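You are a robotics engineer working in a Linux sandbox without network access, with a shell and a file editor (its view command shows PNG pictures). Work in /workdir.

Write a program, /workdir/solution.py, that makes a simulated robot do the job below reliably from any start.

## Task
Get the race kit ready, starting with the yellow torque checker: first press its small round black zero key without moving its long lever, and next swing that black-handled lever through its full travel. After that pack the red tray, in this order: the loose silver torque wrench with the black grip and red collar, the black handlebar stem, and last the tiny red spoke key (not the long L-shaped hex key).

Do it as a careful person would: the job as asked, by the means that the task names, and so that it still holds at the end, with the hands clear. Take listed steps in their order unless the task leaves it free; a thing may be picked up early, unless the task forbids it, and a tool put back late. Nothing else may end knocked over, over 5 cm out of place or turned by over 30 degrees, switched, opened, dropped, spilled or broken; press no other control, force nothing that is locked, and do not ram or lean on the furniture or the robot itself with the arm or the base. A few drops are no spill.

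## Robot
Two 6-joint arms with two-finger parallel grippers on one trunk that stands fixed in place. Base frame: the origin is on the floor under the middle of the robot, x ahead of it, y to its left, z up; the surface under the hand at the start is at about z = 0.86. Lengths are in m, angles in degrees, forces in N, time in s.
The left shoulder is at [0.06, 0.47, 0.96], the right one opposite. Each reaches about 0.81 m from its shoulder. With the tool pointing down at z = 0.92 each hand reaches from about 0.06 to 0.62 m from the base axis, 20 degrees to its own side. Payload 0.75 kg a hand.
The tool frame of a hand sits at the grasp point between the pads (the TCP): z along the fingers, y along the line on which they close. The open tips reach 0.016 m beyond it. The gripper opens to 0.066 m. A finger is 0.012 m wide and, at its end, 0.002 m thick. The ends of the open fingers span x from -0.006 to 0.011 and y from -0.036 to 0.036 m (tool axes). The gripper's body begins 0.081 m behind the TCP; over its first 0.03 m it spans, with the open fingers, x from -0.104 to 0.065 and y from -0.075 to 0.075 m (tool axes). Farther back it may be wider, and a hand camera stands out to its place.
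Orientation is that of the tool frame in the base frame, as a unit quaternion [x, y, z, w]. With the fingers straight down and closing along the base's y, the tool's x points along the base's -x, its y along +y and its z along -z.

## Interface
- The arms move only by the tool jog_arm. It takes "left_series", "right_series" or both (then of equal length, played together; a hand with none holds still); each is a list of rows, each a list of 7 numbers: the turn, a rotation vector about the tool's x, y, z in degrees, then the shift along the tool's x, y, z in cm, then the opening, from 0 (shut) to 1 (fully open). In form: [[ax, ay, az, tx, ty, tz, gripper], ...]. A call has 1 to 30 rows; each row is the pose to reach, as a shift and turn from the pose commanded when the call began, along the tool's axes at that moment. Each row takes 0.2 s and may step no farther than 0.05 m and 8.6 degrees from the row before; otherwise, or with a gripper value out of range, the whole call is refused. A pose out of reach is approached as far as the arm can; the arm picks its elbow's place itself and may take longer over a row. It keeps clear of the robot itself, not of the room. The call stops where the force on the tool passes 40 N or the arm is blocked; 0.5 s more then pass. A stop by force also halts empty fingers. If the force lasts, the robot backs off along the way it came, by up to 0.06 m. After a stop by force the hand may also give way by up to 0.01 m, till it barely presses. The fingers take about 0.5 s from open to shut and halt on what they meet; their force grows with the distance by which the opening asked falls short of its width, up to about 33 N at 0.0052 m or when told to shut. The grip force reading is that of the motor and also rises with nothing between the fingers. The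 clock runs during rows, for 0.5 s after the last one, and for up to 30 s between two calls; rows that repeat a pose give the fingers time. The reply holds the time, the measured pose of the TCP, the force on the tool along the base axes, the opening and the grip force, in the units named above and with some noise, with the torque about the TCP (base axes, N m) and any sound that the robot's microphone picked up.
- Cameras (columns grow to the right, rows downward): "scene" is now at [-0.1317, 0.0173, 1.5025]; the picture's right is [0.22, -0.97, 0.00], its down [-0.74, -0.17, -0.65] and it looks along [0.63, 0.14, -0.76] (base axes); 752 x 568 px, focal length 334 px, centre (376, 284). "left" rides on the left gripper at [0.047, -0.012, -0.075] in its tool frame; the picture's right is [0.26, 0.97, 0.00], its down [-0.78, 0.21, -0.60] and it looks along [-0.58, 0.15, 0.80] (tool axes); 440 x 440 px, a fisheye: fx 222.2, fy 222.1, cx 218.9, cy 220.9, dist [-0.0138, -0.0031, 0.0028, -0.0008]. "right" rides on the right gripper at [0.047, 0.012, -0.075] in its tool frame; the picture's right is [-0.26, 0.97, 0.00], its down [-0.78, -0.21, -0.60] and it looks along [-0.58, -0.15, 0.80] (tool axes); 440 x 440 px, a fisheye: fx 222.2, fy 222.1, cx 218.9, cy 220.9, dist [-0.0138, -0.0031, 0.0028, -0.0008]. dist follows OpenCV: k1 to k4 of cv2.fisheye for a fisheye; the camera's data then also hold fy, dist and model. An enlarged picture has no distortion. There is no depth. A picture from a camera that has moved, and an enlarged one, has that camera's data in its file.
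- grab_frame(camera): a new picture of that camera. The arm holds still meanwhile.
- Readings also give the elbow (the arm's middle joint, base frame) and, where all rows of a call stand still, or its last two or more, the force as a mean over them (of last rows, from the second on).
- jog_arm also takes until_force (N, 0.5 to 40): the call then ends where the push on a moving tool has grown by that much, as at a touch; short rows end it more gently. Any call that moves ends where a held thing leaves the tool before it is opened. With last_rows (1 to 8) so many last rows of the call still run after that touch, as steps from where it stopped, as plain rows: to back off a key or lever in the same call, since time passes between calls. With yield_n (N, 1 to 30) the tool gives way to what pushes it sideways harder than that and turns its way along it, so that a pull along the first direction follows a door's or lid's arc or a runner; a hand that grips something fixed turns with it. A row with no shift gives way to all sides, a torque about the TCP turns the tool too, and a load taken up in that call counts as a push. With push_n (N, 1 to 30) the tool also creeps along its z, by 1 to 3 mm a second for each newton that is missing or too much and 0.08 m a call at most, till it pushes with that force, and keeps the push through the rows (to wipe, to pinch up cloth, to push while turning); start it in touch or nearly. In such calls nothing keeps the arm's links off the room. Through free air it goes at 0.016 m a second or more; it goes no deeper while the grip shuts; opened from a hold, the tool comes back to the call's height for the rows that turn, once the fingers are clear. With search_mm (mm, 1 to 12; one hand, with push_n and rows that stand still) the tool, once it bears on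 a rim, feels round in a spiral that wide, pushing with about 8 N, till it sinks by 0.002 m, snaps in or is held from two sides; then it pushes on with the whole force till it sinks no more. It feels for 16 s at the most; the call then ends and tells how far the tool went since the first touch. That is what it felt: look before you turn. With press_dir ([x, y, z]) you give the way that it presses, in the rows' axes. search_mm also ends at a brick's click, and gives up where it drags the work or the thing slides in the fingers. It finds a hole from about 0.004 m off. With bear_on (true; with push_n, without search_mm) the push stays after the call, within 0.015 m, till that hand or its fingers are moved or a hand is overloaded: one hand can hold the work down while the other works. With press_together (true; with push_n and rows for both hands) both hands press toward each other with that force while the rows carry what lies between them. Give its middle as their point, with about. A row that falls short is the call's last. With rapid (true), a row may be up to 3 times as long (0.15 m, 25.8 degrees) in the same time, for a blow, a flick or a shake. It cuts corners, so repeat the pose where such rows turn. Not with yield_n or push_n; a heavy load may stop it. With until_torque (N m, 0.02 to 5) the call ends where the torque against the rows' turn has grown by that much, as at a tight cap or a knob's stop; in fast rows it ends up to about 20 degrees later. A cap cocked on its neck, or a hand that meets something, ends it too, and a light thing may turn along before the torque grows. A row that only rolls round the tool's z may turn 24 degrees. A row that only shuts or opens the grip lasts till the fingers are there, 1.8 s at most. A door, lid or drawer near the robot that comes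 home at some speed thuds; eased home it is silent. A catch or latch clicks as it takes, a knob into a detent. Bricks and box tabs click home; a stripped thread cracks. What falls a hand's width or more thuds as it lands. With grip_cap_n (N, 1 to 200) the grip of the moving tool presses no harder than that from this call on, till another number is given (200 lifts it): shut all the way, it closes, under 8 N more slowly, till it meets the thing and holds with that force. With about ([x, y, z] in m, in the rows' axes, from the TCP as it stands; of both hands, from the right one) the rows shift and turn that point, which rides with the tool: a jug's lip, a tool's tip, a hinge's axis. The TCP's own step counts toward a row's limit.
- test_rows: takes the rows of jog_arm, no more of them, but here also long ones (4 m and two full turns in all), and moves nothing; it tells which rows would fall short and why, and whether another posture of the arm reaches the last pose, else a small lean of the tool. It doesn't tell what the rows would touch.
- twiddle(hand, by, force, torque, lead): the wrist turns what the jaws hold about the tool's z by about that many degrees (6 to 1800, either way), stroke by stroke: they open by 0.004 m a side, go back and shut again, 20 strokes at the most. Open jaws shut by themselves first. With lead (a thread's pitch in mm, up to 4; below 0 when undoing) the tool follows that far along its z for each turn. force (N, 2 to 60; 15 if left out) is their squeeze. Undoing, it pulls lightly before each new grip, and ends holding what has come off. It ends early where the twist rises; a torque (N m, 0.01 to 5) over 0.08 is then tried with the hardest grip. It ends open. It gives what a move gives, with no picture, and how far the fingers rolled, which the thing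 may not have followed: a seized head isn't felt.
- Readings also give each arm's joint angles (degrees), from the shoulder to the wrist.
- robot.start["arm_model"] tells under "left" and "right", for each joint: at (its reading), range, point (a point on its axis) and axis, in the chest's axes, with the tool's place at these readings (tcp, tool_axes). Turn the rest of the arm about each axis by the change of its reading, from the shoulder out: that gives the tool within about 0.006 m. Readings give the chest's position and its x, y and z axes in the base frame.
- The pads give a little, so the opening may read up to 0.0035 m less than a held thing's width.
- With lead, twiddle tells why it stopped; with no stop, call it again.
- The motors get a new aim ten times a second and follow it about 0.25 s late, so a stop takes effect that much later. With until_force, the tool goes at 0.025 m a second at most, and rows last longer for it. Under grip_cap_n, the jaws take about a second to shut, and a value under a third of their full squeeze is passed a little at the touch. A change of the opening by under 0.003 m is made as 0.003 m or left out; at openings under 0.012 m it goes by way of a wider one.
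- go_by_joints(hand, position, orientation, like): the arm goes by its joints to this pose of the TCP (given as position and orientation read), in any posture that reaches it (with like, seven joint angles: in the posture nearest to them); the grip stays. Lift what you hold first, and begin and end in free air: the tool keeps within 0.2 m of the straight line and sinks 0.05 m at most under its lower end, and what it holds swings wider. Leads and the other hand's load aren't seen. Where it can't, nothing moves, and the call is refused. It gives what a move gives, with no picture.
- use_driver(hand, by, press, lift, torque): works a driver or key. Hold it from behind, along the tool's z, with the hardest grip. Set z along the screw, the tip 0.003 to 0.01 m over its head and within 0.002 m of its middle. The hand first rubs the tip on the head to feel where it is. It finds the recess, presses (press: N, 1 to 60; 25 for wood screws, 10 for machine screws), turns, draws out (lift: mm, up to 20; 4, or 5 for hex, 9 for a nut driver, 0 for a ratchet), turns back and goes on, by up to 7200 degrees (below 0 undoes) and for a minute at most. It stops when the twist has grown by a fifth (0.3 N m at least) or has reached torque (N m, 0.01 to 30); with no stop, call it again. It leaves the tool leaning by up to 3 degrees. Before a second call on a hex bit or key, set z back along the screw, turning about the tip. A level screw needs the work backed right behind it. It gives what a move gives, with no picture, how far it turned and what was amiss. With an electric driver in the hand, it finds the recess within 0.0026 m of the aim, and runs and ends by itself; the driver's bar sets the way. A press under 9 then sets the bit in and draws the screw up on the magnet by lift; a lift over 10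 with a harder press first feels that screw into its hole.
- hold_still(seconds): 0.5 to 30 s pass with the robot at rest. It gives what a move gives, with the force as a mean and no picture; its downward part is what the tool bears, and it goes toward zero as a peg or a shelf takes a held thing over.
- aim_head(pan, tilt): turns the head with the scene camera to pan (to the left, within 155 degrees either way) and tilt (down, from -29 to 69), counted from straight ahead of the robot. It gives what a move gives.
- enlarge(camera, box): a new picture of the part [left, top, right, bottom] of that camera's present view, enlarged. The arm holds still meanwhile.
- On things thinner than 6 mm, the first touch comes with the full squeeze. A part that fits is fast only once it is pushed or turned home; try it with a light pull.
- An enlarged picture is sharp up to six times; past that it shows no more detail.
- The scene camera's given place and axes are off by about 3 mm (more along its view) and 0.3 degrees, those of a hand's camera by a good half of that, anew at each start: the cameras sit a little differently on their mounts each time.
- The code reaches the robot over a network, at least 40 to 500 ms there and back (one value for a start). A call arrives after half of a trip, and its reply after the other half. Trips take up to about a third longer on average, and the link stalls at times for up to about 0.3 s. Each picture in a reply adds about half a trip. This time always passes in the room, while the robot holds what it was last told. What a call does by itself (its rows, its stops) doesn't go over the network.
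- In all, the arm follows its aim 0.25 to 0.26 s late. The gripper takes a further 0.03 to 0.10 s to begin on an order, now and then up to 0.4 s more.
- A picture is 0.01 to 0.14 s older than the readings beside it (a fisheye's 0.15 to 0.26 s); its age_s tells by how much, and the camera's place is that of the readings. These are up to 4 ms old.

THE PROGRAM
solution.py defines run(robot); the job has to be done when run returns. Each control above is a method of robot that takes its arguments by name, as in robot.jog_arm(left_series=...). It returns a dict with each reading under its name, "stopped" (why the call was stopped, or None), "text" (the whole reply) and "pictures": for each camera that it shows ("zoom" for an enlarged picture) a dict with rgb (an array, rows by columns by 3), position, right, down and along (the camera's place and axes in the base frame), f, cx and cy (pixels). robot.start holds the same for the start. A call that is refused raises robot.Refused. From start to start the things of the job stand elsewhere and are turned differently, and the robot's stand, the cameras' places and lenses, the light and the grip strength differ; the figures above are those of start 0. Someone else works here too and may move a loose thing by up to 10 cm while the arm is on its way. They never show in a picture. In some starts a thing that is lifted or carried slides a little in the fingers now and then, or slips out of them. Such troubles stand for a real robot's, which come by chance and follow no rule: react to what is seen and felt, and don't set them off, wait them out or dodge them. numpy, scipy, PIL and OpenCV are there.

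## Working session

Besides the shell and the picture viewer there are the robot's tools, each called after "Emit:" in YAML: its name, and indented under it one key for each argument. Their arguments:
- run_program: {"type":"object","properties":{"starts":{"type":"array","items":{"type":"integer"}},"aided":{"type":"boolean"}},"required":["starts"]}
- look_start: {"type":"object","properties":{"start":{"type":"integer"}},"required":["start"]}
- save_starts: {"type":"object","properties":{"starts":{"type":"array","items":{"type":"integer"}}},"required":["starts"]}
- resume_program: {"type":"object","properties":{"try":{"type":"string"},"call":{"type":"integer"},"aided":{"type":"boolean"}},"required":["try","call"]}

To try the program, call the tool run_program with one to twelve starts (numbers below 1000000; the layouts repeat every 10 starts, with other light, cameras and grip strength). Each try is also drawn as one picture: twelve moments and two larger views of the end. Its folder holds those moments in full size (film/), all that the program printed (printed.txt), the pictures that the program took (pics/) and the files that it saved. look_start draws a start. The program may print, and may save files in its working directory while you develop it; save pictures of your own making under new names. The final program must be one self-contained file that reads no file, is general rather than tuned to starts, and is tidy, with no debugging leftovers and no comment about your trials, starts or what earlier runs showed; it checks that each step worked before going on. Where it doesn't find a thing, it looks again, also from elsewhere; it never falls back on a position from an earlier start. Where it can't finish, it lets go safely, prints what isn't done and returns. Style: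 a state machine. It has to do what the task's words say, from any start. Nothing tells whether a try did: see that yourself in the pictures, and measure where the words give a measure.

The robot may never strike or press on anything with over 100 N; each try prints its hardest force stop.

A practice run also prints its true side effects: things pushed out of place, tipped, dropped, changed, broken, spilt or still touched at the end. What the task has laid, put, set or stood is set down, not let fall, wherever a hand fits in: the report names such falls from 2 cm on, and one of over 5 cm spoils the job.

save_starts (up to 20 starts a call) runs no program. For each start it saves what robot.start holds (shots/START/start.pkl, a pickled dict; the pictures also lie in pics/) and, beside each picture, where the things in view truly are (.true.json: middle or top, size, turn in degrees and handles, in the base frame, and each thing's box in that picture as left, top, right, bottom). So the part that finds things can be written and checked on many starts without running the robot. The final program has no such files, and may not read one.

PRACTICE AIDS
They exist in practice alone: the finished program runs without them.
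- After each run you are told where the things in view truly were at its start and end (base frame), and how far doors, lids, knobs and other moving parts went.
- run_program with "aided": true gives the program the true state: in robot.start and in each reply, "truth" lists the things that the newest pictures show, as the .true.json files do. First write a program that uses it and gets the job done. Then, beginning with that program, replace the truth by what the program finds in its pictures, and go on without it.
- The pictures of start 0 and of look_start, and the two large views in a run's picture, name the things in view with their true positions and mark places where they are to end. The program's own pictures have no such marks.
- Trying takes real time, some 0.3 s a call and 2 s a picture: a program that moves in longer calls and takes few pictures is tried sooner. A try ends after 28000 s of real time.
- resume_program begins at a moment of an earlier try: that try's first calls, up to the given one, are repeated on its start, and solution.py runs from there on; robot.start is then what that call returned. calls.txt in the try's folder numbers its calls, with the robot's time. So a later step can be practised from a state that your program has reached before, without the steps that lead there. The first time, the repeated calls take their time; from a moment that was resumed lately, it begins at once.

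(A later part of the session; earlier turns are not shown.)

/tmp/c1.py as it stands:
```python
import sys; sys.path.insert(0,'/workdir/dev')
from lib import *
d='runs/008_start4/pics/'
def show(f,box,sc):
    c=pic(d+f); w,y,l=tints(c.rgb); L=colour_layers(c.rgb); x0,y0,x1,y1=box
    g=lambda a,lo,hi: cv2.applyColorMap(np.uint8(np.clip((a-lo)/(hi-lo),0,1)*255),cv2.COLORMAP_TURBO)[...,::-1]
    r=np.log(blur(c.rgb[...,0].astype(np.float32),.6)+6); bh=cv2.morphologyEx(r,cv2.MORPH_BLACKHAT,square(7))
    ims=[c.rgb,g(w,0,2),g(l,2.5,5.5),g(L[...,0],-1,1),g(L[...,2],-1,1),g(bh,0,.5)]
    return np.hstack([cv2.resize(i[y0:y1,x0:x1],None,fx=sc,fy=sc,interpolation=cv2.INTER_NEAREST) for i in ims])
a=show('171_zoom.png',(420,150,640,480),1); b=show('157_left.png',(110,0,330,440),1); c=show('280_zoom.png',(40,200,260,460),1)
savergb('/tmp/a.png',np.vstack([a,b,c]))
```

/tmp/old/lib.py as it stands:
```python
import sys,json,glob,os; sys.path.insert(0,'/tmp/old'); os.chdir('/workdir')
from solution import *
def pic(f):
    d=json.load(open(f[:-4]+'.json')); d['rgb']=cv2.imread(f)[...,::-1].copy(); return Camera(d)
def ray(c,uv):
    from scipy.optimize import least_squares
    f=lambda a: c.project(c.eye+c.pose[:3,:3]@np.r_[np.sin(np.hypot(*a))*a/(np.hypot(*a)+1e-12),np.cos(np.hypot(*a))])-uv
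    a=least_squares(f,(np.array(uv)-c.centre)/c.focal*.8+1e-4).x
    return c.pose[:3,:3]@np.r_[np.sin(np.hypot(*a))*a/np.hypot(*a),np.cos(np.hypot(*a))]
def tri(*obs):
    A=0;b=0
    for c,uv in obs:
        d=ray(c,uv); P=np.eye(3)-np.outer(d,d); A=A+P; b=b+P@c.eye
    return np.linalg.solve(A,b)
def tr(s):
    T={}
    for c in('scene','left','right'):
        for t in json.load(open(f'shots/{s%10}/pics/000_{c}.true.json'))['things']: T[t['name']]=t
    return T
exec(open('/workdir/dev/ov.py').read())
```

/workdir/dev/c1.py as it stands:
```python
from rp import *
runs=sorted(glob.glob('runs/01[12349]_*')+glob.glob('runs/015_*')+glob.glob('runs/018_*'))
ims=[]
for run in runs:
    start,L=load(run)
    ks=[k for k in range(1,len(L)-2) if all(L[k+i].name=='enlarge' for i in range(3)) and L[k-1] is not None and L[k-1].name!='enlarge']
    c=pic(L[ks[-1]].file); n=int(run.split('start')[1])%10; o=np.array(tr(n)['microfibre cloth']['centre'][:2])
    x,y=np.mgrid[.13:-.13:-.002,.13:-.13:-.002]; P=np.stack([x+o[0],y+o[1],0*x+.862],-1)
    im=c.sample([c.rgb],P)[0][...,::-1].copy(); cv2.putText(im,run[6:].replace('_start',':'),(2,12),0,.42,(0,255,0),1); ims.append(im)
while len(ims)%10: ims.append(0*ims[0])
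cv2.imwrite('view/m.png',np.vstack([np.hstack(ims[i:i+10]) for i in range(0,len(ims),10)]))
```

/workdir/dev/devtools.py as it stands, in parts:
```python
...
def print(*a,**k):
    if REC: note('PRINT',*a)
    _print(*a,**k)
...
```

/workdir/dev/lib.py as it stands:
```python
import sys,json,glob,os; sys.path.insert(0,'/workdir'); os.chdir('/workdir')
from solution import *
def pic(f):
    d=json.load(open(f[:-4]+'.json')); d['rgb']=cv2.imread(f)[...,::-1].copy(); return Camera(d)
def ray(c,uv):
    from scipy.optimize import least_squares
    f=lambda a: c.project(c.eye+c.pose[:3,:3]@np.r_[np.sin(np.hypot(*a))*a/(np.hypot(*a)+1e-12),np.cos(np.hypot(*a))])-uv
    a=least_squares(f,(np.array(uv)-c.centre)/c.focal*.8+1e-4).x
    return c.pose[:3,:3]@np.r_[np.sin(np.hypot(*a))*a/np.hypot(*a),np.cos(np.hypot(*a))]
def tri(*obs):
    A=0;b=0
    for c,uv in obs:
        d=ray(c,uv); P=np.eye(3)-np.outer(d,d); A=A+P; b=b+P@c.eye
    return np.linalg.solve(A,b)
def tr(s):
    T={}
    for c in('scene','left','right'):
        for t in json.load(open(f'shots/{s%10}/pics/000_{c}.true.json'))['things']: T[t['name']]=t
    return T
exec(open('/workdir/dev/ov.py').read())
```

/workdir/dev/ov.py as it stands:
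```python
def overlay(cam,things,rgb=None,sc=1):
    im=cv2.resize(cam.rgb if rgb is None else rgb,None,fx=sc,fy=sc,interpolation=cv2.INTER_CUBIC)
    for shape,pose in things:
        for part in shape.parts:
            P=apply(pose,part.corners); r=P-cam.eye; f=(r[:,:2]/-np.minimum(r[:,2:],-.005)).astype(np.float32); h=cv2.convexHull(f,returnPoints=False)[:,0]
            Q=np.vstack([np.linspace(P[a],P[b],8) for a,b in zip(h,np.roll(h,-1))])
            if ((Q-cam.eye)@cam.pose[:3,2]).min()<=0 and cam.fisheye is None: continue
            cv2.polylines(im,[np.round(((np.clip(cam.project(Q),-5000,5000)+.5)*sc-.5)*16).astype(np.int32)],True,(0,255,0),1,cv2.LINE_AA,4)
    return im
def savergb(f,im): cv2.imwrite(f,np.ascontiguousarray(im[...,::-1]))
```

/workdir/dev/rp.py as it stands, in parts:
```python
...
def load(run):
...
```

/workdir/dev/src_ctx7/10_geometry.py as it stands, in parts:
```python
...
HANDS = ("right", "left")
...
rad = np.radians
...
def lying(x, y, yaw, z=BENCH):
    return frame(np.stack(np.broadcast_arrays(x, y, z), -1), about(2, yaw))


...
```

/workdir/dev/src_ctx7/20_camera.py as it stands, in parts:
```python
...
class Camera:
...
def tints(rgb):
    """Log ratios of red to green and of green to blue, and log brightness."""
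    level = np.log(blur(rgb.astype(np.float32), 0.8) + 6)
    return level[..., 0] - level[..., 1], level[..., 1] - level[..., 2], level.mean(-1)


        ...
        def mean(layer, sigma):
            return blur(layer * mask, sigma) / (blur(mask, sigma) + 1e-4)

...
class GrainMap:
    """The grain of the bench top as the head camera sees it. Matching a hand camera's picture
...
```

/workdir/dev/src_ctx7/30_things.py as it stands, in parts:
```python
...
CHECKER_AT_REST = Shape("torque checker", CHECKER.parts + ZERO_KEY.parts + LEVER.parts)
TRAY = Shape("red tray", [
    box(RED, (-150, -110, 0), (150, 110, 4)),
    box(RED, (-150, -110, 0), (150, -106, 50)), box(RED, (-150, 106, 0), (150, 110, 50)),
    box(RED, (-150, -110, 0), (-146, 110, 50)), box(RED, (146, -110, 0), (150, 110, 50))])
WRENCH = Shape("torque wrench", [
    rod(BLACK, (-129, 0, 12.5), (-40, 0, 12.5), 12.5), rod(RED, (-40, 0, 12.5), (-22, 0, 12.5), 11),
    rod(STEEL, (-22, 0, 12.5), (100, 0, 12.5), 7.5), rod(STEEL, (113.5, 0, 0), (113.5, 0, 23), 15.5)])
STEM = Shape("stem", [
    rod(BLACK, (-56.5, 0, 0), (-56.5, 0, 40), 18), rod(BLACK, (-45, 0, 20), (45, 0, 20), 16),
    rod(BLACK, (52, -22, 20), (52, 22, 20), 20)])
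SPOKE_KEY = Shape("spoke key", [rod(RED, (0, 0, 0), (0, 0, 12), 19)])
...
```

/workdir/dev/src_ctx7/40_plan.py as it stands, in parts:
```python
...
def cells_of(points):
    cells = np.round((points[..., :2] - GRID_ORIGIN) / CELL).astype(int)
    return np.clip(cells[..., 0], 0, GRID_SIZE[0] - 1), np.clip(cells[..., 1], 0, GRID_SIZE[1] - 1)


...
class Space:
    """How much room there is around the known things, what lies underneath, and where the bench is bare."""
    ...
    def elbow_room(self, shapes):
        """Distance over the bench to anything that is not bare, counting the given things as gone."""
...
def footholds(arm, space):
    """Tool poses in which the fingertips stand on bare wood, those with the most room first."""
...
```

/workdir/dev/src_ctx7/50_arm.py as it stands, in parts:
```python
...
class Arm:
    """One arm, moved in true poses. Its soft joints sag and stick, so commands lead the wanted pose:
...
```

```bash
cd /workdir && cat dev/rp.py; sed -n '/^class GrainMap/,$p' src/20_camera.py
```

```text
import sys; sys.path.insert(0,'/workdir/dev')
from lib import *
import pickle
def load(run):
    run=glob.glob(f'runs/{run}*')[0] if not run.startswith('runs') else run
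    start,log=pickle.load(open(run+'/log.pkl','rb'))
    fs=[f for f in sorted(glob.glob(run+'/pics/*.png'),key=lambda f:int(os.path.basename(f).split('_')[0])) if not os.path.basename(f).startswith('000')]
    out=[None]; k=0; last=dict(start); truth={}
    for n,t,a,r,_ in log:
        last={**last,**r}; f=None
        for t in r.get('truth',[]): truth={**truth,t['name']:t}
        if n in('grab_frame','enlarge'): f=fs[k]; k+=1
        out.append(SimpleNamespace(name=n,args=a,reply=last,file=f,truth=truth))
    return start,out
def readpose(r,h): return frame(r[h+'_position'],Rotation.from_quat(r[h+'_orientation']).as_matrix())
def link(start,h): return Linkage(start['arm_model'][h],np.array(start['chest position']))
class GrainMap:
    """The grain of the bench top as the head camera sees it. Matching a hand camera's picture
    against it tells where that hand truly is, in the same frame as the things on the bench."""

    PATCH = 32

    def __init__(self, cameras):
        self.points = grid_points()
        layers = [flat_layers(camera.rgb) for camera in cameras]
        cloth = sum(c.sample(each[2:], self.points)[0] for c, each in zip(cameras, layers)) > 0.5
        self.bare = cv2.dilate(cloth.astype(np.uint8), square(7)) > 0
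        self.cloth = cv2.morphologyEx(self.bare.astype(np.uint8), cv2.MORPH_CLOSE, square(51)) > 0
        self.points[..., 2] += 0.002 * self.cloth
        self.texture, self.trust = np.zeros((2,) + GRID_SIZE, np.float32)
        for camera, each in zip(cameras, layers):
            light, wood, cloth = camera.sample(each, self.points)
            texture, trust = grain(light, [wood > 0.95, cloth > 0.95])
            self.bare |= wood > 0.5
            better = trust > self.trust + 0.05
            self.texture[better], self.trust[better] = texture[better], trust[better]
        self.front = GRID_ORIGIN[0] + CELL * np.argmax(self.bare[:, 320:920].mean(1) > 0.4)

    def locate(self, camera, mount, guess, free, spread):
        """Refine a guess of the tool pose that a hand camera is mounted on, given the guess's standard
        deviations. Returns the pose and the information matrix of the match, or None."""
        tool, camera.pose = guess, guess @ mount
        light, wood, cloth = flat_layers(camera.rgb)
        layers = [light, wood * free, cloth * free]
        half = int(min(0.3, 0.1 + camera.eye[2] - BENCH) / CELL)
        middle = ((camera.eye[:2] - GRID_ORIGIN) / CELL).astype(int)
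        window = tuple(slice(max(m - half, 0), min(m + half, size)) for m, size in zip(middle, GRID_SIZE))
        points, known, known_trust = self.points[window], self.texture[window], self.trust[window]

        def seen_from(pose):
            camera.pose = pose @ mount
            light, wood, cloth = camera.sample(layers, points)
            sharp = ((points - camera.eye) ** 2).sum(-1) / (camera.eye[2] - BENCH) / camera.focal[0] < 0.0028
            return grain(light, [(wood > 0.95) & sharp, (cloth > 0.95) & sharp])

        for share, reach, draws in ((1.0, 45, 60000), (0.3, 12, 3000)) if spread[3] > rad(1) else ((1.0, 15, 6000),):
            change = self._search(*seen_from(tool), window, camera.eye, tool[:3, 3], spread * share, reach, draws)
            if change is None:
                return None
            tool = nudged(tool, change)
        for _ in range(6):
            texture, trust = seen_from(tool)
            used = (trust > 0.8) & (known_trust > 0.8)
            used[::2] = used[:, ::2] = False
            if used.sum() < 1000:
                return None
            down, across = np.gradient((texture + known) / 2)
            flow = drift(points[used], camera.eye, tool[:3, 3])
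            slopes = down[used, None] * flow[:, 0] + across[used, None] * flow[:, 1]
            misfit = (texture - known)[used]
            likeness = blur(texture * known, 8) / (np.sqrt(blur(texture ** 2, 8) * blur(known ** 2, 8)) + 1e-3)
            weighted = slopes * (np.clip(likeness[used], 0.05, 1) ** 2 / (1 + misfit ** 2) / 10)[:, None]
            information = weighted.T @ slopes
            tool = nudged(tool, 1.3 * np.linalg.solve(information + np.diag(1 / spread ** 2),
                                                      weighted.T @ misfit - offset(guess, tool) / spread ** 2))
        if np.corrcoef(texture[used], known[used])[0, 1] < 0.55:
            return None
        return tool, information

    def _search(self, texture, trust, window, eye, pivot, spread, reach, draws):
        """The nudge that best suits the correlation surfaces of all patches at once."""
        size, known, points = self.PATCH, np.pad(self.texture, reach), self.points[window]
        surfaces, middles = [], []
        for i in range(0, texture.shape[0] - size, size):
            for j in range(0, texture.shape[1] - size, size):
                patch = np.s_[i:i + size, j:j + size]
                if trust[patch].mean() > 0.25:
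                    around = known[window[0].start + i:, window[1].start + j:][:size + 2 * reach, :size + 2 * reach]
                    surfaces.append(np.pad(cv2.matchTemplate(around, texture[patch], cv2.TM_CCORR), 1))
                    middles.append(np.tensordot(trust[patch], points[patch], 2) / trust[patch].sum())
        if len(surfaces) < 4:
            return None
        flow = drift(np.array(middles), eye, pivot).reshape(-1, 6).astype(np.float32)
        broad = np.array([cv2.dilate(s, np.ones((3, 5), np.uint8)) for s in surfaces])
        width = 2 * reach + 3
        first = np.arange(len(surfaces)) * width * width

        def score(changes, stack):
            cells = np.clip((changes.astype(np.float32) @ flow.T + reach + 1.5).astype(np.int32), 0, width - 1)
            return (stack.ravel()[first + cells[:, 0::2] * width + cells[:, 1::2]].sum(1)
                    - 30 * ((changes / spread) ** 2).sum(1))

        random = np.random.default_rng(0)
        changes = random.standard_normal((draws, 6)) * spread
        changes = changes[np.argsort(-score(changes, broad))[:150]]
        stride = np.linalg.cholesky(np.linalg.inv(flow.T @ flow / len(surfaces) / 9 + np.diag(1 / spread ** 2)))
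        for k, scale in enumerate((1, 1, 0.7, 0.7, 0.5, 0.5, 0.3, 0.3, 0.2)):
            tries = changes[:, None] + scale * random.standard_normal((len(changes), 30, 6)) @ stride.T
            tries[:, 0] = changes
            scores = score(tries.reshape(-1, 6), broad if k < 3 else np.array(surfaces)).reshape(-1, 30)
            changes = tries[np.arange(len(changes)), scores.argmax(1)]
        return changes[scores.max(1).argmax()]
```

```bash
cd /workdir && cat > dev/c3.py <<'EOF'
from rp import *
ims=[]
for run in sys.argv[1:]:
    start,L=load(run); tiles=[pic(x.file) for x in L[1:] if x.name=='enlarge'][:3]; g=GrainMap(tiles)
    class R: pass
    r=R(); r.start=start; arms=[Arm(r,h) for h in HANDS]; T=tr(int(glob.glob(f'runs/{run}*')[0].split('start')[1])); pv=T['torque checker lever']['pivot']; P={CHECKER_AT_REST:lying(pv[0],pv[1],0)}
    for sh,n in((TRAY,'red race tray'),(WRENCH,'torque wrench'),(STEM,'stem'),(SPOKE_KEY,'spoke key')): P[sh]=lying(*T[n]['centre'][:2],rad(T[n]['yaw']))
    sp=Space(list(P.items()),g,tiles[0].eye); er=sp.elbow_room([])
    im=np.dstack([g.bare*100,np.clip(er*3000,0,255),g.cloth*200]).astype(np.uint8)
    for a in arms:
        f=footholds(a,sp); print(run,a.hand,len(f),f[:1,:2,3]*1e3,'front',g.front)
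        for p in f: cv2.circle(im,tuple(int(v) for v in cells_of(p[:3,3])[::-1]),3,(255,255,255),-1)
    ims.append(cv2.resize(im[::-1,::-1],None,fx=.6,fy=.6,interpolation=cv2.INTER_AREA))
cv2.imwrite('view/m.png',np.vstack(ims))
EOF
cd dev; python3 c3.py 021_start112 020_start102 021_start118
```

```text
021_start112 right 0 [] front 0.249
021_start112 left 0 [] front 0.249
020_start102 right 19 [[ 340. -420.]] front 0.249
020_start102 left 12 [[340. 420.]] front 0.249
021_start118 right 10 [[ 340. -480.]] front 0.247
021_start118 left 16 [[340. 400.]] front 0.247
```

View /workdir/view/m.png

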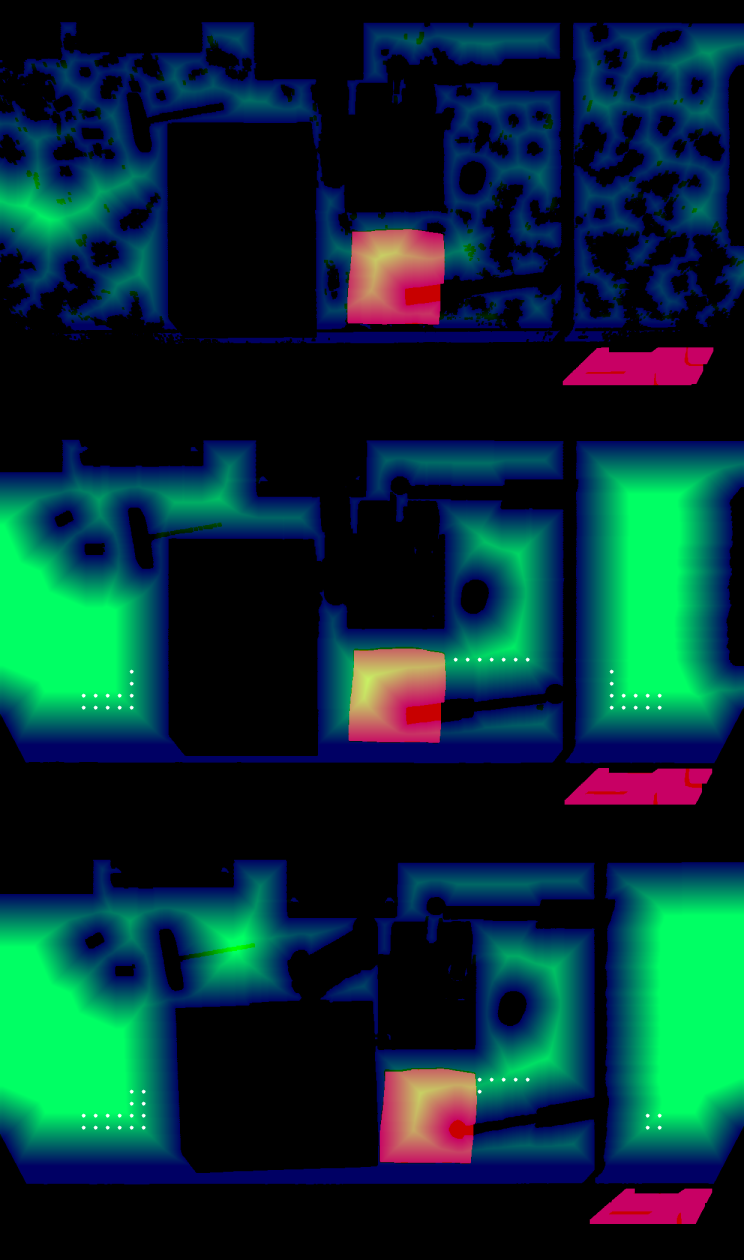

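```bash
cd /workdir && sed -n '1,/^class GrainMap/p' src/20_camera.py; sed -n '200,400p' src/30_things.py
```

```text
# ---------------------------------------------------------------- pictures and the bench map

GRID_ORIGIN = np.array([0.12, -0.62])
GRID_SIZE = (700, 1240)
CELL = 0.001


class Camera:
    """A picture together with the lens and the pose it was taken from."""

    def __init__(self, picture):
        self.rgb = picture["rgb"]
        u, _, vt = np.linalg.svd(np.array([picture["right"], picture["down"], picture["along"]], float).T)
        self.pose = frame(picture["position"], u @ vt)
        self.focal = np.array([picture["f"], picture.get("fy", picture["f"])])
        self.centre = np.array([picture["cx"], picture["cy"]])
        self.fisheye = picture["dist"] if picture.get("model") == "fisheye" else None

    @property
    def eye(self):
        return self.pose[:3, 3]

    def project(self, points):
        local = (np.asarray(points, float) - self.eye) @ self.pose[:3, :3]
        if self.fisheye is None:
            scale = 1 / np.maximum(local[..., 2], 1e-6)
        else:
            aside = np.maximum(np.hypot(local[..., 0], local[..., 1]), 1e-9)
            angle = np.arctan2(aside, local[..., 2])
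            scale = angle * np.polyval(np.r_[self.fisheye[::-1], 1], angle * angle) / aside
        return local[..., :2] * scale[..., None] * self.focal + self.centre

    def sample(self, layers, points):
        """The values of picture-sized layers where a grid of points appears."""
        pixels = np.clip(self.project(points), -9, 9999).astype(np.float32)
        return [cv2.remap(layer, pixels, None, cv2.INTER_LINEAR) for layer in layers]


def grid_points(rows=slice(None), columns=slice(None)):
    x, y = (GRID_ORIGIN[k] + CELL * np.arange(GRID_SIZE[k])[part] for k, part in enumerate((rows, columns)))
    return np.stack(np.broadcast_arrays(x[:, None], y[None, :], BENCH), -1)


def blur(layer, sigma):
    return cv2.GaussianBlur(layer, (0, 0), sigma)


def square(size):
    return np.ones((size, size), np.uint8)


def tints(rgb):
    """Log ratios of red to green and of green to blue, and log brightness."""
    level = np.log(blur(rgb.astype(np.float32), 0.8) + 6)
    return level[..., 0] - level[..., 1], level[..., 1] - level[..., 2], level.mean(-1)


def flat_layers(rgb):
    """Log brightness of a picture and its masks of bare wood and of cloth."""
    warm, yellow, light = tints(rgb)
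    wood = (warm > 0.17) & (warm < 0.56) & (yellow > 0.22) & (yellow < 0.78)
    lit = wood & (light > 3.9)
    wood &= light > (np.median(light[lit]) if lit.any() else 4.6) - 0.75
    cloth = (warm < -0.2) & (yellow < -0.2) & (light > 3.6)
    masks = [cv2.erode(cv2.morphologyEx(m.astype(np.uint8), cv2.MORPH_CLOSE, square(3)), square(3))
             for m in (wood, cloth)]
    return [np.log(rgb.astype(np.float32) @ np.float32([0.35, 0.45, 0.2]) + 6)] + [m.astype(np.float32) for m in masks]


def grain(light, masks):
    """The fine texture inside each mask at unit contrast, and how far it can be trusted."""
    texture, trust = np.zeros_like(light), np.zeros_like(light)
    for mask in masks:
        mask = cv2.erode(mask.astype(np.uint8), square(3)).astype(np.float32)
        if mask.sum() < 200:
            continue

        def mean(layer, sigma):
            return blur(layer * mask, sigma) / (blur(mask, sigma) + 1e-4)

        fine = mean(light, 1.3) - mean(light, 5)
        fine -= mean(fine, 5)
        contrast = np.sqrt(mean(np.minimum(fine * fine, 0.04 ** 2), 12) + 0.003 ** 2)
        weight = np.clip((blur(mask, 2.5) - 0.55) / 0.35, 0, 1) * mask
        texture += 2.5 * np.tanh(fine / contrast / 2.5) * weight
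        trust += weight
    return texture, trust


def drift(points, eye, pivot):
    """How many cells the bench points seen by a camera move per unit nudge of it about a pivot."""
    rays = points - eye
    flat = np.zeros(points.shape[:-1] + (2, 3))
    flat[..., 0, 0] = flat[..., 1, 1] = 1
    flat[..., 2] = -rays[..., :2] / rays[..., 2:]
    return np.concatenate([flat, np.cross((points - pivot)[..., None, :], flat)], -1) / CELL


class GrainMap:
        cv2.fillConvexPoly(out, cv2.convexHull(self.cells(corners)), 1, shift=4)
        return self.grown(out, grow)

    def paint(self, shape, pose):
        """The thing's colours as they would appear, counted from 1."""
        out = np.zeros(self.open.shape, np.uint8)
        cells = np.split(self.cells(apply(pose, shape.corners)), np.cumsum([len(part.corners) for part in shape.parts]))
        layers = list(zip(shape.parts, cells))
        if shape is WRENCH:
            eye = spot(inverse(pose), self.eye)
            layers.sort(key=lambda layer: layer[0].half[2] - abs(layer[0].pose[0, 3] - eye[0]))
        for part, corners in layers:
            cv2.fillConvexPoly(out, cv2.convexHull(corners), part.colour + 1, shift=4)
        return out

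    def gain(self, shape, pose):
        painted = self.paint(shape, pose)
        return sum(float(self.gains[c][painted == c + 1].sum()) for c in shape.colours)

    def quality(self, shape, pose):
        """How well the thing's colours fill its outline and end there (1 at best), and the share in view."""
        painted = self.paint(shape, pose)
        fills, spills = [], []
        for colour in shape.colours:
            inside, gain = painted == colour + 1, self.gains[colour]
            telling = inside & self.open & ~self.taken[colour]
            rim = self.grown(inside, 0.007) & ~self.grown(painted, 0.002)
            if telling.sum() > max(0.00006 / self.cell ** 2, 0.3 * (inside & self.open).sum()):
                fills.append((gain[telling].mean() + 1) / 2)
                spills.append((gain[rim] > 0.3).mean() if rim.any() else 0)
        if not fills:
            return 0.0, 0.0
        return (np.mean(fills) + min(fills)) / 2 - np.mean(spills), self.open[painted > 0].mean()


class Match(NamedTuple):
    """Where a thing is seen, how well it fits there and which share of it is in view."""

    pose: np.ndarray
    quality: float
    share: float

    def merit(self):
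        return self.quality * min(1.0, self.share / 0.45)


def climb(score, count, step=4.0, least=0.3):
    """Pattern search for the best of count values, starting from zeros."""
    units = np.eye(count)
    moves = [s * u for u in units for s in (1, -1)]
    pairs = [s * units[i] + t * units[j] for i in range(count) for j in range(i) for s in (0.7, -0.7) for t in (0.7, -0.7)]
    values = np.zeros(count)
    best = score(values)
    while step >= least:
        for choices in (moves, pairs):
            before = best
            for move in choices:
                while (trial := score(values + step * move)) > best:
                    values, best = values + step * move, trial
            if best > before:
                break
        else:
            step /= 2
    return values


def fit(shape, pose, sights, others, freedom=(0, 1, 5), pivot=None):
    """Adjust a thing's pose to what is seen. freedom names the shifts (0 to 2) and turns (3 to 5)
    allowed, along the axes of pivot."""
    middle = spot(pose, shape.middle)
    pivot = frame(middle) if pivot is None else pivot
    cell = float(np.clip(shape.radius / 110, 0.0004, 0.0012))
    views = [View(sight, middle, 1.15 * shape.radius + 0.03, cell, others) for sight in sights]
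    units = np.eye(6)[list(freedom)] * np.r_[[0.001] * 3, [0.0015 / shape.radius * (shape is not SPOKE_KEY)] * 3]
    relative = inverse(pivot) @ pose

    def placed(values):
        change = values @ units
        return pivot @ frame(change[:3], rot(change[3:])) @ relative

    def score(values):
        trial = placed(values)
        return sum(view.gain(shape, trial) for view in views) - 1e-6 / cell ** 2 * (values ** 2).sum() / 4

    pose = placed(climb(score, len(freedom)))
    quality, share = np.array([view.quality(shape, pose) for view in views]).T
    return Match(pose, quality @ share / (share.sum() + 1e-9), share.max())


def find(shape, sight, others, middle, half):
    """The best few matches of a thing lying within half the sides of a rectangle round a point of the bench."""
    cell = float(np.clip(shape.radius / 25, 0.002, 0.006))
    middle = np.r_[middle[:2], BENCH + shape.middle[2]]
    view = View(sight, middle, np.add(half, shape.radius), cell, others)
    stencil = View(sight, middle, cell * np.ceil((shape.radius + 0.04) / cell), cell, [])
    anchor = (int(round((middle[0] - stencil.origin[0]) / cell)),) * 2
    best, best_yaw = np.full(view.open.shape, -np.inf, np.float32), np.zeros(view.open.shape)
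    for yaw in [0.0] if shape is SPOKE_KEY else np.linspace(0, 2 * np.pi, 60, endpoint=False):
        turned = about(2, yaw)
        painted = stencil.paint(shape, frame(middle - turned @ shape.middle, turned))
        rim = stencil.grown(painted, 3 * cell) & ~stencil.grown(painted, cell)
        score = 0
        for colour in shape.colours:
            inside = painted == colour + 1
            near = rim & stencil.grown(inside, 3 * cell)
            kernel = inside / max(inside.sum(), 1) - 0.5 * near / max(near.sum(), 1)
            score = score + cv2.filter2D(view.gains[colour], -1, kernel.astype(np.float32), anchor=anchor)
        best_yaw[score > best] = yaw
        best = np.maximum(best, score)
    best[(np.abs(view.points[..., :2] - middle[:2]) > half).any(-1)] = -np.inf
    matches = []
    for _ in range(6):
        at = np.unravel_index(best.argmax(), best.shape)
        for yaw in (best_yaw[at], best_yaw[at] + np.pi) if shape is STEM else (best_yaw[at],):
            turned = about(2, yaw)
            matches.append(fit(shape, frame(view.points[at] - turned @ shape.middle, turned), [sight], others))
        if max(map(Match.merit, matches)) > 0.75:
            break
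        best[np.linalg.norm(view.points - view.points[at], axis=-1) < 0.04] = -np.inf
    return matches


def propped(shape, pose, eye):
    """Poses of a long thing that look alike from an eye: flat, and with either or both ends as high as the tray's rim."""
    ends = apply(pose, shape.middle + np.outer([-1, 1], [shape.radius, 0, 0]))
    rays = (eye - ends) / (eye - ends)[:, 2:]
    poses = []
    for heights in np.array([[0, 0], [0, 1], [1, 0], [1, 1]]) * TRAY_RIM:
        tail, head = ends + rays * (BENCH + shape.middle[2] + heights - ends[:, 2])[:, None]
        x, y, z = head - tail
        axes = about(2, np.arctan2(y, x)) @ about(1, -np.arctan2(z, np.hypot(x, y)))
        poses.append(frame((tail + head) / 2 - axes @ shape.middle, axes))
    return poses


def fit_in_depth(shape, pose, sights, others):
    """The best match of a long thing to two sights, given where the first alone would put it.
    One end should be down, or both on the rim."""
    def credit(match):
        heights = apply(match.pose, np.outer([-1, 1], [shape.radius, 0, 0]))[:, 2] - BENCH
        return match.merit() - 6 * min(abs(heights.min()), np.abs(heights - TRAY_RIM).sum())

    return max((fit(shape, start, sights, others, (0, 1, 2, 4, 5), start @ frame(shape.middle))
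                for start in propped(shape, pose, sights[0].eye)), key=credit)


def find_slit(sight, others, floor, half):
    """The best match of the spoke key within half the sides of a rectangle round a pose on its floor,
    told by the dark slit across its top. That gives its heading, and shows even against the red tray."""
    top, cell = 2 * SPOKE_KEY.middle[2] * UP, 0.0007
    view = View(sight, floor[:3, 3] + top, np.abs(floor[:2, :2]) @ np.broadcast_to(half, 2) + 0.035, cell, others)
    shade = sight.sample([np.log(blur(c.rgb[..., 0].astype(np.float32), 0.6) + 6) for c in sight.cameras], view.points)[0]
    red = cv2.morphologyEx(view.colours[..., RED] * view.open, cv2.MORPH_CLOSE, square(11)) > 0.3
    groove = np.clip(cv2.morphologyEx(shade, cv2.MORPH_BLACKHAT, square(11)) / 0.2, 0, 1) * (red & view.open)
    x, y = np.mgrid[-48:49, -48:49] * cell
    out = np.hypot(x, y)

    def mean(layer, mask):
        return cv2.filter2D(layer.astype(np.float32), -1, (mask / mask.sum()).astype(np.float32))

    hole, inside = mean(groove, out < 0.002), mean(red, out < 0.017)
    allowed = (np.abs(apply(inverse(floor), view.points)[..., :2]) <= half).all(-1)
    matches = []
    for yaw in rad(np.arange(0, 180, 6)):
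        across, along = np.abs(x * np.cos(yaw) + y * np.sin(yaw)), y * np.cos(yaw) - x * np.sin(yaw)
        line = (across < 0.0009) & (out > 0.004) & (out < 0.017)
        halves = [mean(groove, line & (side * along > 0)) for side in (1, -1)]
        around = ((across > 0.004) & (out < 0.015)) / 4 + ((across < 0.002) & (out > 0.023) & (out < 0.033))
        score = np.where(allowed, (np.minimum(*halves) + hole) / 2 - mean(groove, around) - 2 * (1 - inside), -np.inf)
        at = np.unravel_index(score.argmax(), score.shape)
        matches.append(Match(frame(view.points[at] - top, about(2, yaw)), max(float(score[at]), 0.0), 1.0))
    return max(matches, key=Match.merit)


def confirm_key(disc, sight, others):
    """The spoke key's match, given the best red disc in sight. Without a slit that is something else,
    and the key may lie in the tray, where no disc stands out."""
    slit, tray = find_slit(sight, others, disc.pose, 0.003), dict(others).get(TRAY)
    match = Match(frame(disc.pose[:3, 3], slit.pose[:3, :3]), (disc.merit() + slit.merit()) / 2, 1.0)
    if match.merit() > GOOD_MATCH or tray is None:
        return match
    return find_slit(sight, others, shifted(tray, TRAY_FLOOR * UP), TRAY.parts[0].half[:2] - 0.017)
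```

```bash
cd /workdir && cat > dev/w1.py <<'EOF'
from lib import *
rows=[]
def med(rgb):
    w,y,l=tints(rgb); m=(w>.05)&(w<.75)&(y>.08)&(y<.95)&(l>3.9); c=(w<-.12)&(y<-.1)&(l>3.6)
    a=np.array([np.median(w[m]),np.median(y[m])])
    for _ in range(3):
        m2=m&(np.abs(w-a[0])<.15)&(np.abs(y-a[1])<.22); a=np.array([np.median(w[m2]),np.median(y[m2])])
    return np.r_[a,np.median(l[m2]),m2.mean(),(np.median(w[c]),np.median(y[c])) if c.sum()>100 else (np.nan,np.nan)]
seen=set()
for run in sorted(glob.glob('runs/01[1-9]_*')+glob.glob('runs/02*')):
    n=int(run.split('start')[1])
    if n in seen: continue
    seen.add(n); fs=sorted(glob.glob(run+'/pics/*.png'),key=lambda f:int(os.path.basename(f).split('_')[0]))
    fs=[f for f in fs if not os.path.basename(f).startswith('000')]
    try: sel=[next(f for f in fs if k in f) for k in('zoom','right','left')]
    except StopIteration: continue
    rows.append((n,[med(cv2.imread(f)[...,::-1]) for f in sel]))
A=np.array([r[1] for r in rows]); ns=np.array([r[0] for r in rows]); np.set_printoptions(precision=2,suppress=True,linewidth=200)
print(len(ns))
for k,name in enumerate(('zoom','right','left')):
    print(name,'mean',np.nanmean(A[:,k],0),'sd',np.nanstd(A[:,k],0),'\n   min',np.nanmin(A[:,k],0),'max',np.nanmax(A[:,k],0))
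    print('   low warm',ns[np.argsort(A[:,k,0])[:4]],'low yellow',ns[np.argsort(A[:,k,1])[:4]],'high',ns[np.argsort(-A[:,k,1])[:4]],'dark',ns[np.argsort(A[:,k,2])[:4]],'bright',ns[np.argsort(-A[:,k,2])[:4]])
print(A[ns==112]); ok=np.isfinite(A[:,0,4]); print(np.corrcoef(A[ok,0].T)); print(np.corrcoef(A[:,:,1].T))
EOF
cd dev; python3 w1.py; ls ../runs/021_start112/pics | head -8
```

```text
58
zoom mean [ 0.33  0.46  4.5   0.42 -0.39 -0.42] sd [0.04 0.04 0.1  0.04 0.04 0.03] 
   min [ 0.18  0.37  4.32  0.34 -0.5  -0.48] max [ 0.41  0.58  4.77  0.5  -0.3  -0.34]
   low warm [112  48  21  55] low yellow [69 48 55 78] high [ 37  38  80 109] dark [ 36 102 100 116] bright [ 48  21 112  78]
right mean [ 0.3   0.42  4.8   0.42 -0.33 -0.4 ] sd [0.03 0.04 0.11 0.04 0.07 0.03] 
   min [ 0.22  0.34  4.4   0.31 -0.5  -0.47] max [ 0.4   0.53  5.09  0.48 -0.23 -0.34]
   low warm [69 55 48 83] low yellow [69 51 78 54] high [61 63 59 37] dark [ 54  61 110 119] bright [69 40 64 50]
left mean [ 0.3   0.43  4.77  0.41 -0.33 -0.23] sd [0.03 0.04 0.12 0.06 0.1  0.1 ] 
   min [ 0.23  0.33  4.53  0.27 -0.56 -0.49] max [ 0.37  0.53  5.09  0.47 -0.19 -0.12]
   low warm [107  64  68  69] low yellow [54 69 78 68] high [101  37 102 105] dark [102  82  22 118] bright [ 69  64 114  85]
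[[[ 0.18  0.41  4.7   0.39 -0.5  -0.43]
  [ 0.27  0.43  4.88  0.31 -0.42 -0.38]
  [ 0.27  0.44  4.9   0.27 -0.44 -0.41]]]
[[ 1.    0.73 -0.54  0.04  0.92  0.6 ]
 [ 0.73  1.   -0.58  0.1   0.64  0.89]
 [-0.54 -0.58  1.   -0.25 -0.23 -0.18]
 [ 0.04  0.1  -0.25  1.   -0.25 -0.12]
 [ 0.92  0.64 -0.23 -0.25  1.    0.68]
 [ 0.6   0.89 -0.18 -0.12  0.68  1.  ]]
[[1.   0.62 0.57]
 [0.62 1.   0.58]
 [0.57 0.58 1.  ]]
000_left.json
000_left.png
000_right.json
000_right.png
000_scene.json
000_scene.png
002_scene.json
002_scene.png
```

```bash
cd /workdir && sed -i "s#^runs=.*#runs=sorted(sum((glob.glob('runs/'+a+'*') for a in sys.argv[1:]),[]))#; s/-.002,.13:-.13:-.002/-.0012,.13:-.13:-.0012/; s/%10: ims/%5: ims/; s/i+10/i+5/; s/len(ims),10/len(ims),5/" dev/c1.py && cd dev && python3 c1.py 021; cat sub.py
```

```text
def sub(f,a,b,n=1):
    f='/workdir/'+f; s=open(f).read(); assert s.count(a)==n,(f,a,s.count(a)); open(f,'w').write(s.replace(a,b))
G,C,T,P,A,J='src/10_geometry.py','src/20_camera.py','src/30_things.py','src/40_plan.py','src/50_arm.py','src/60_job.py'
```

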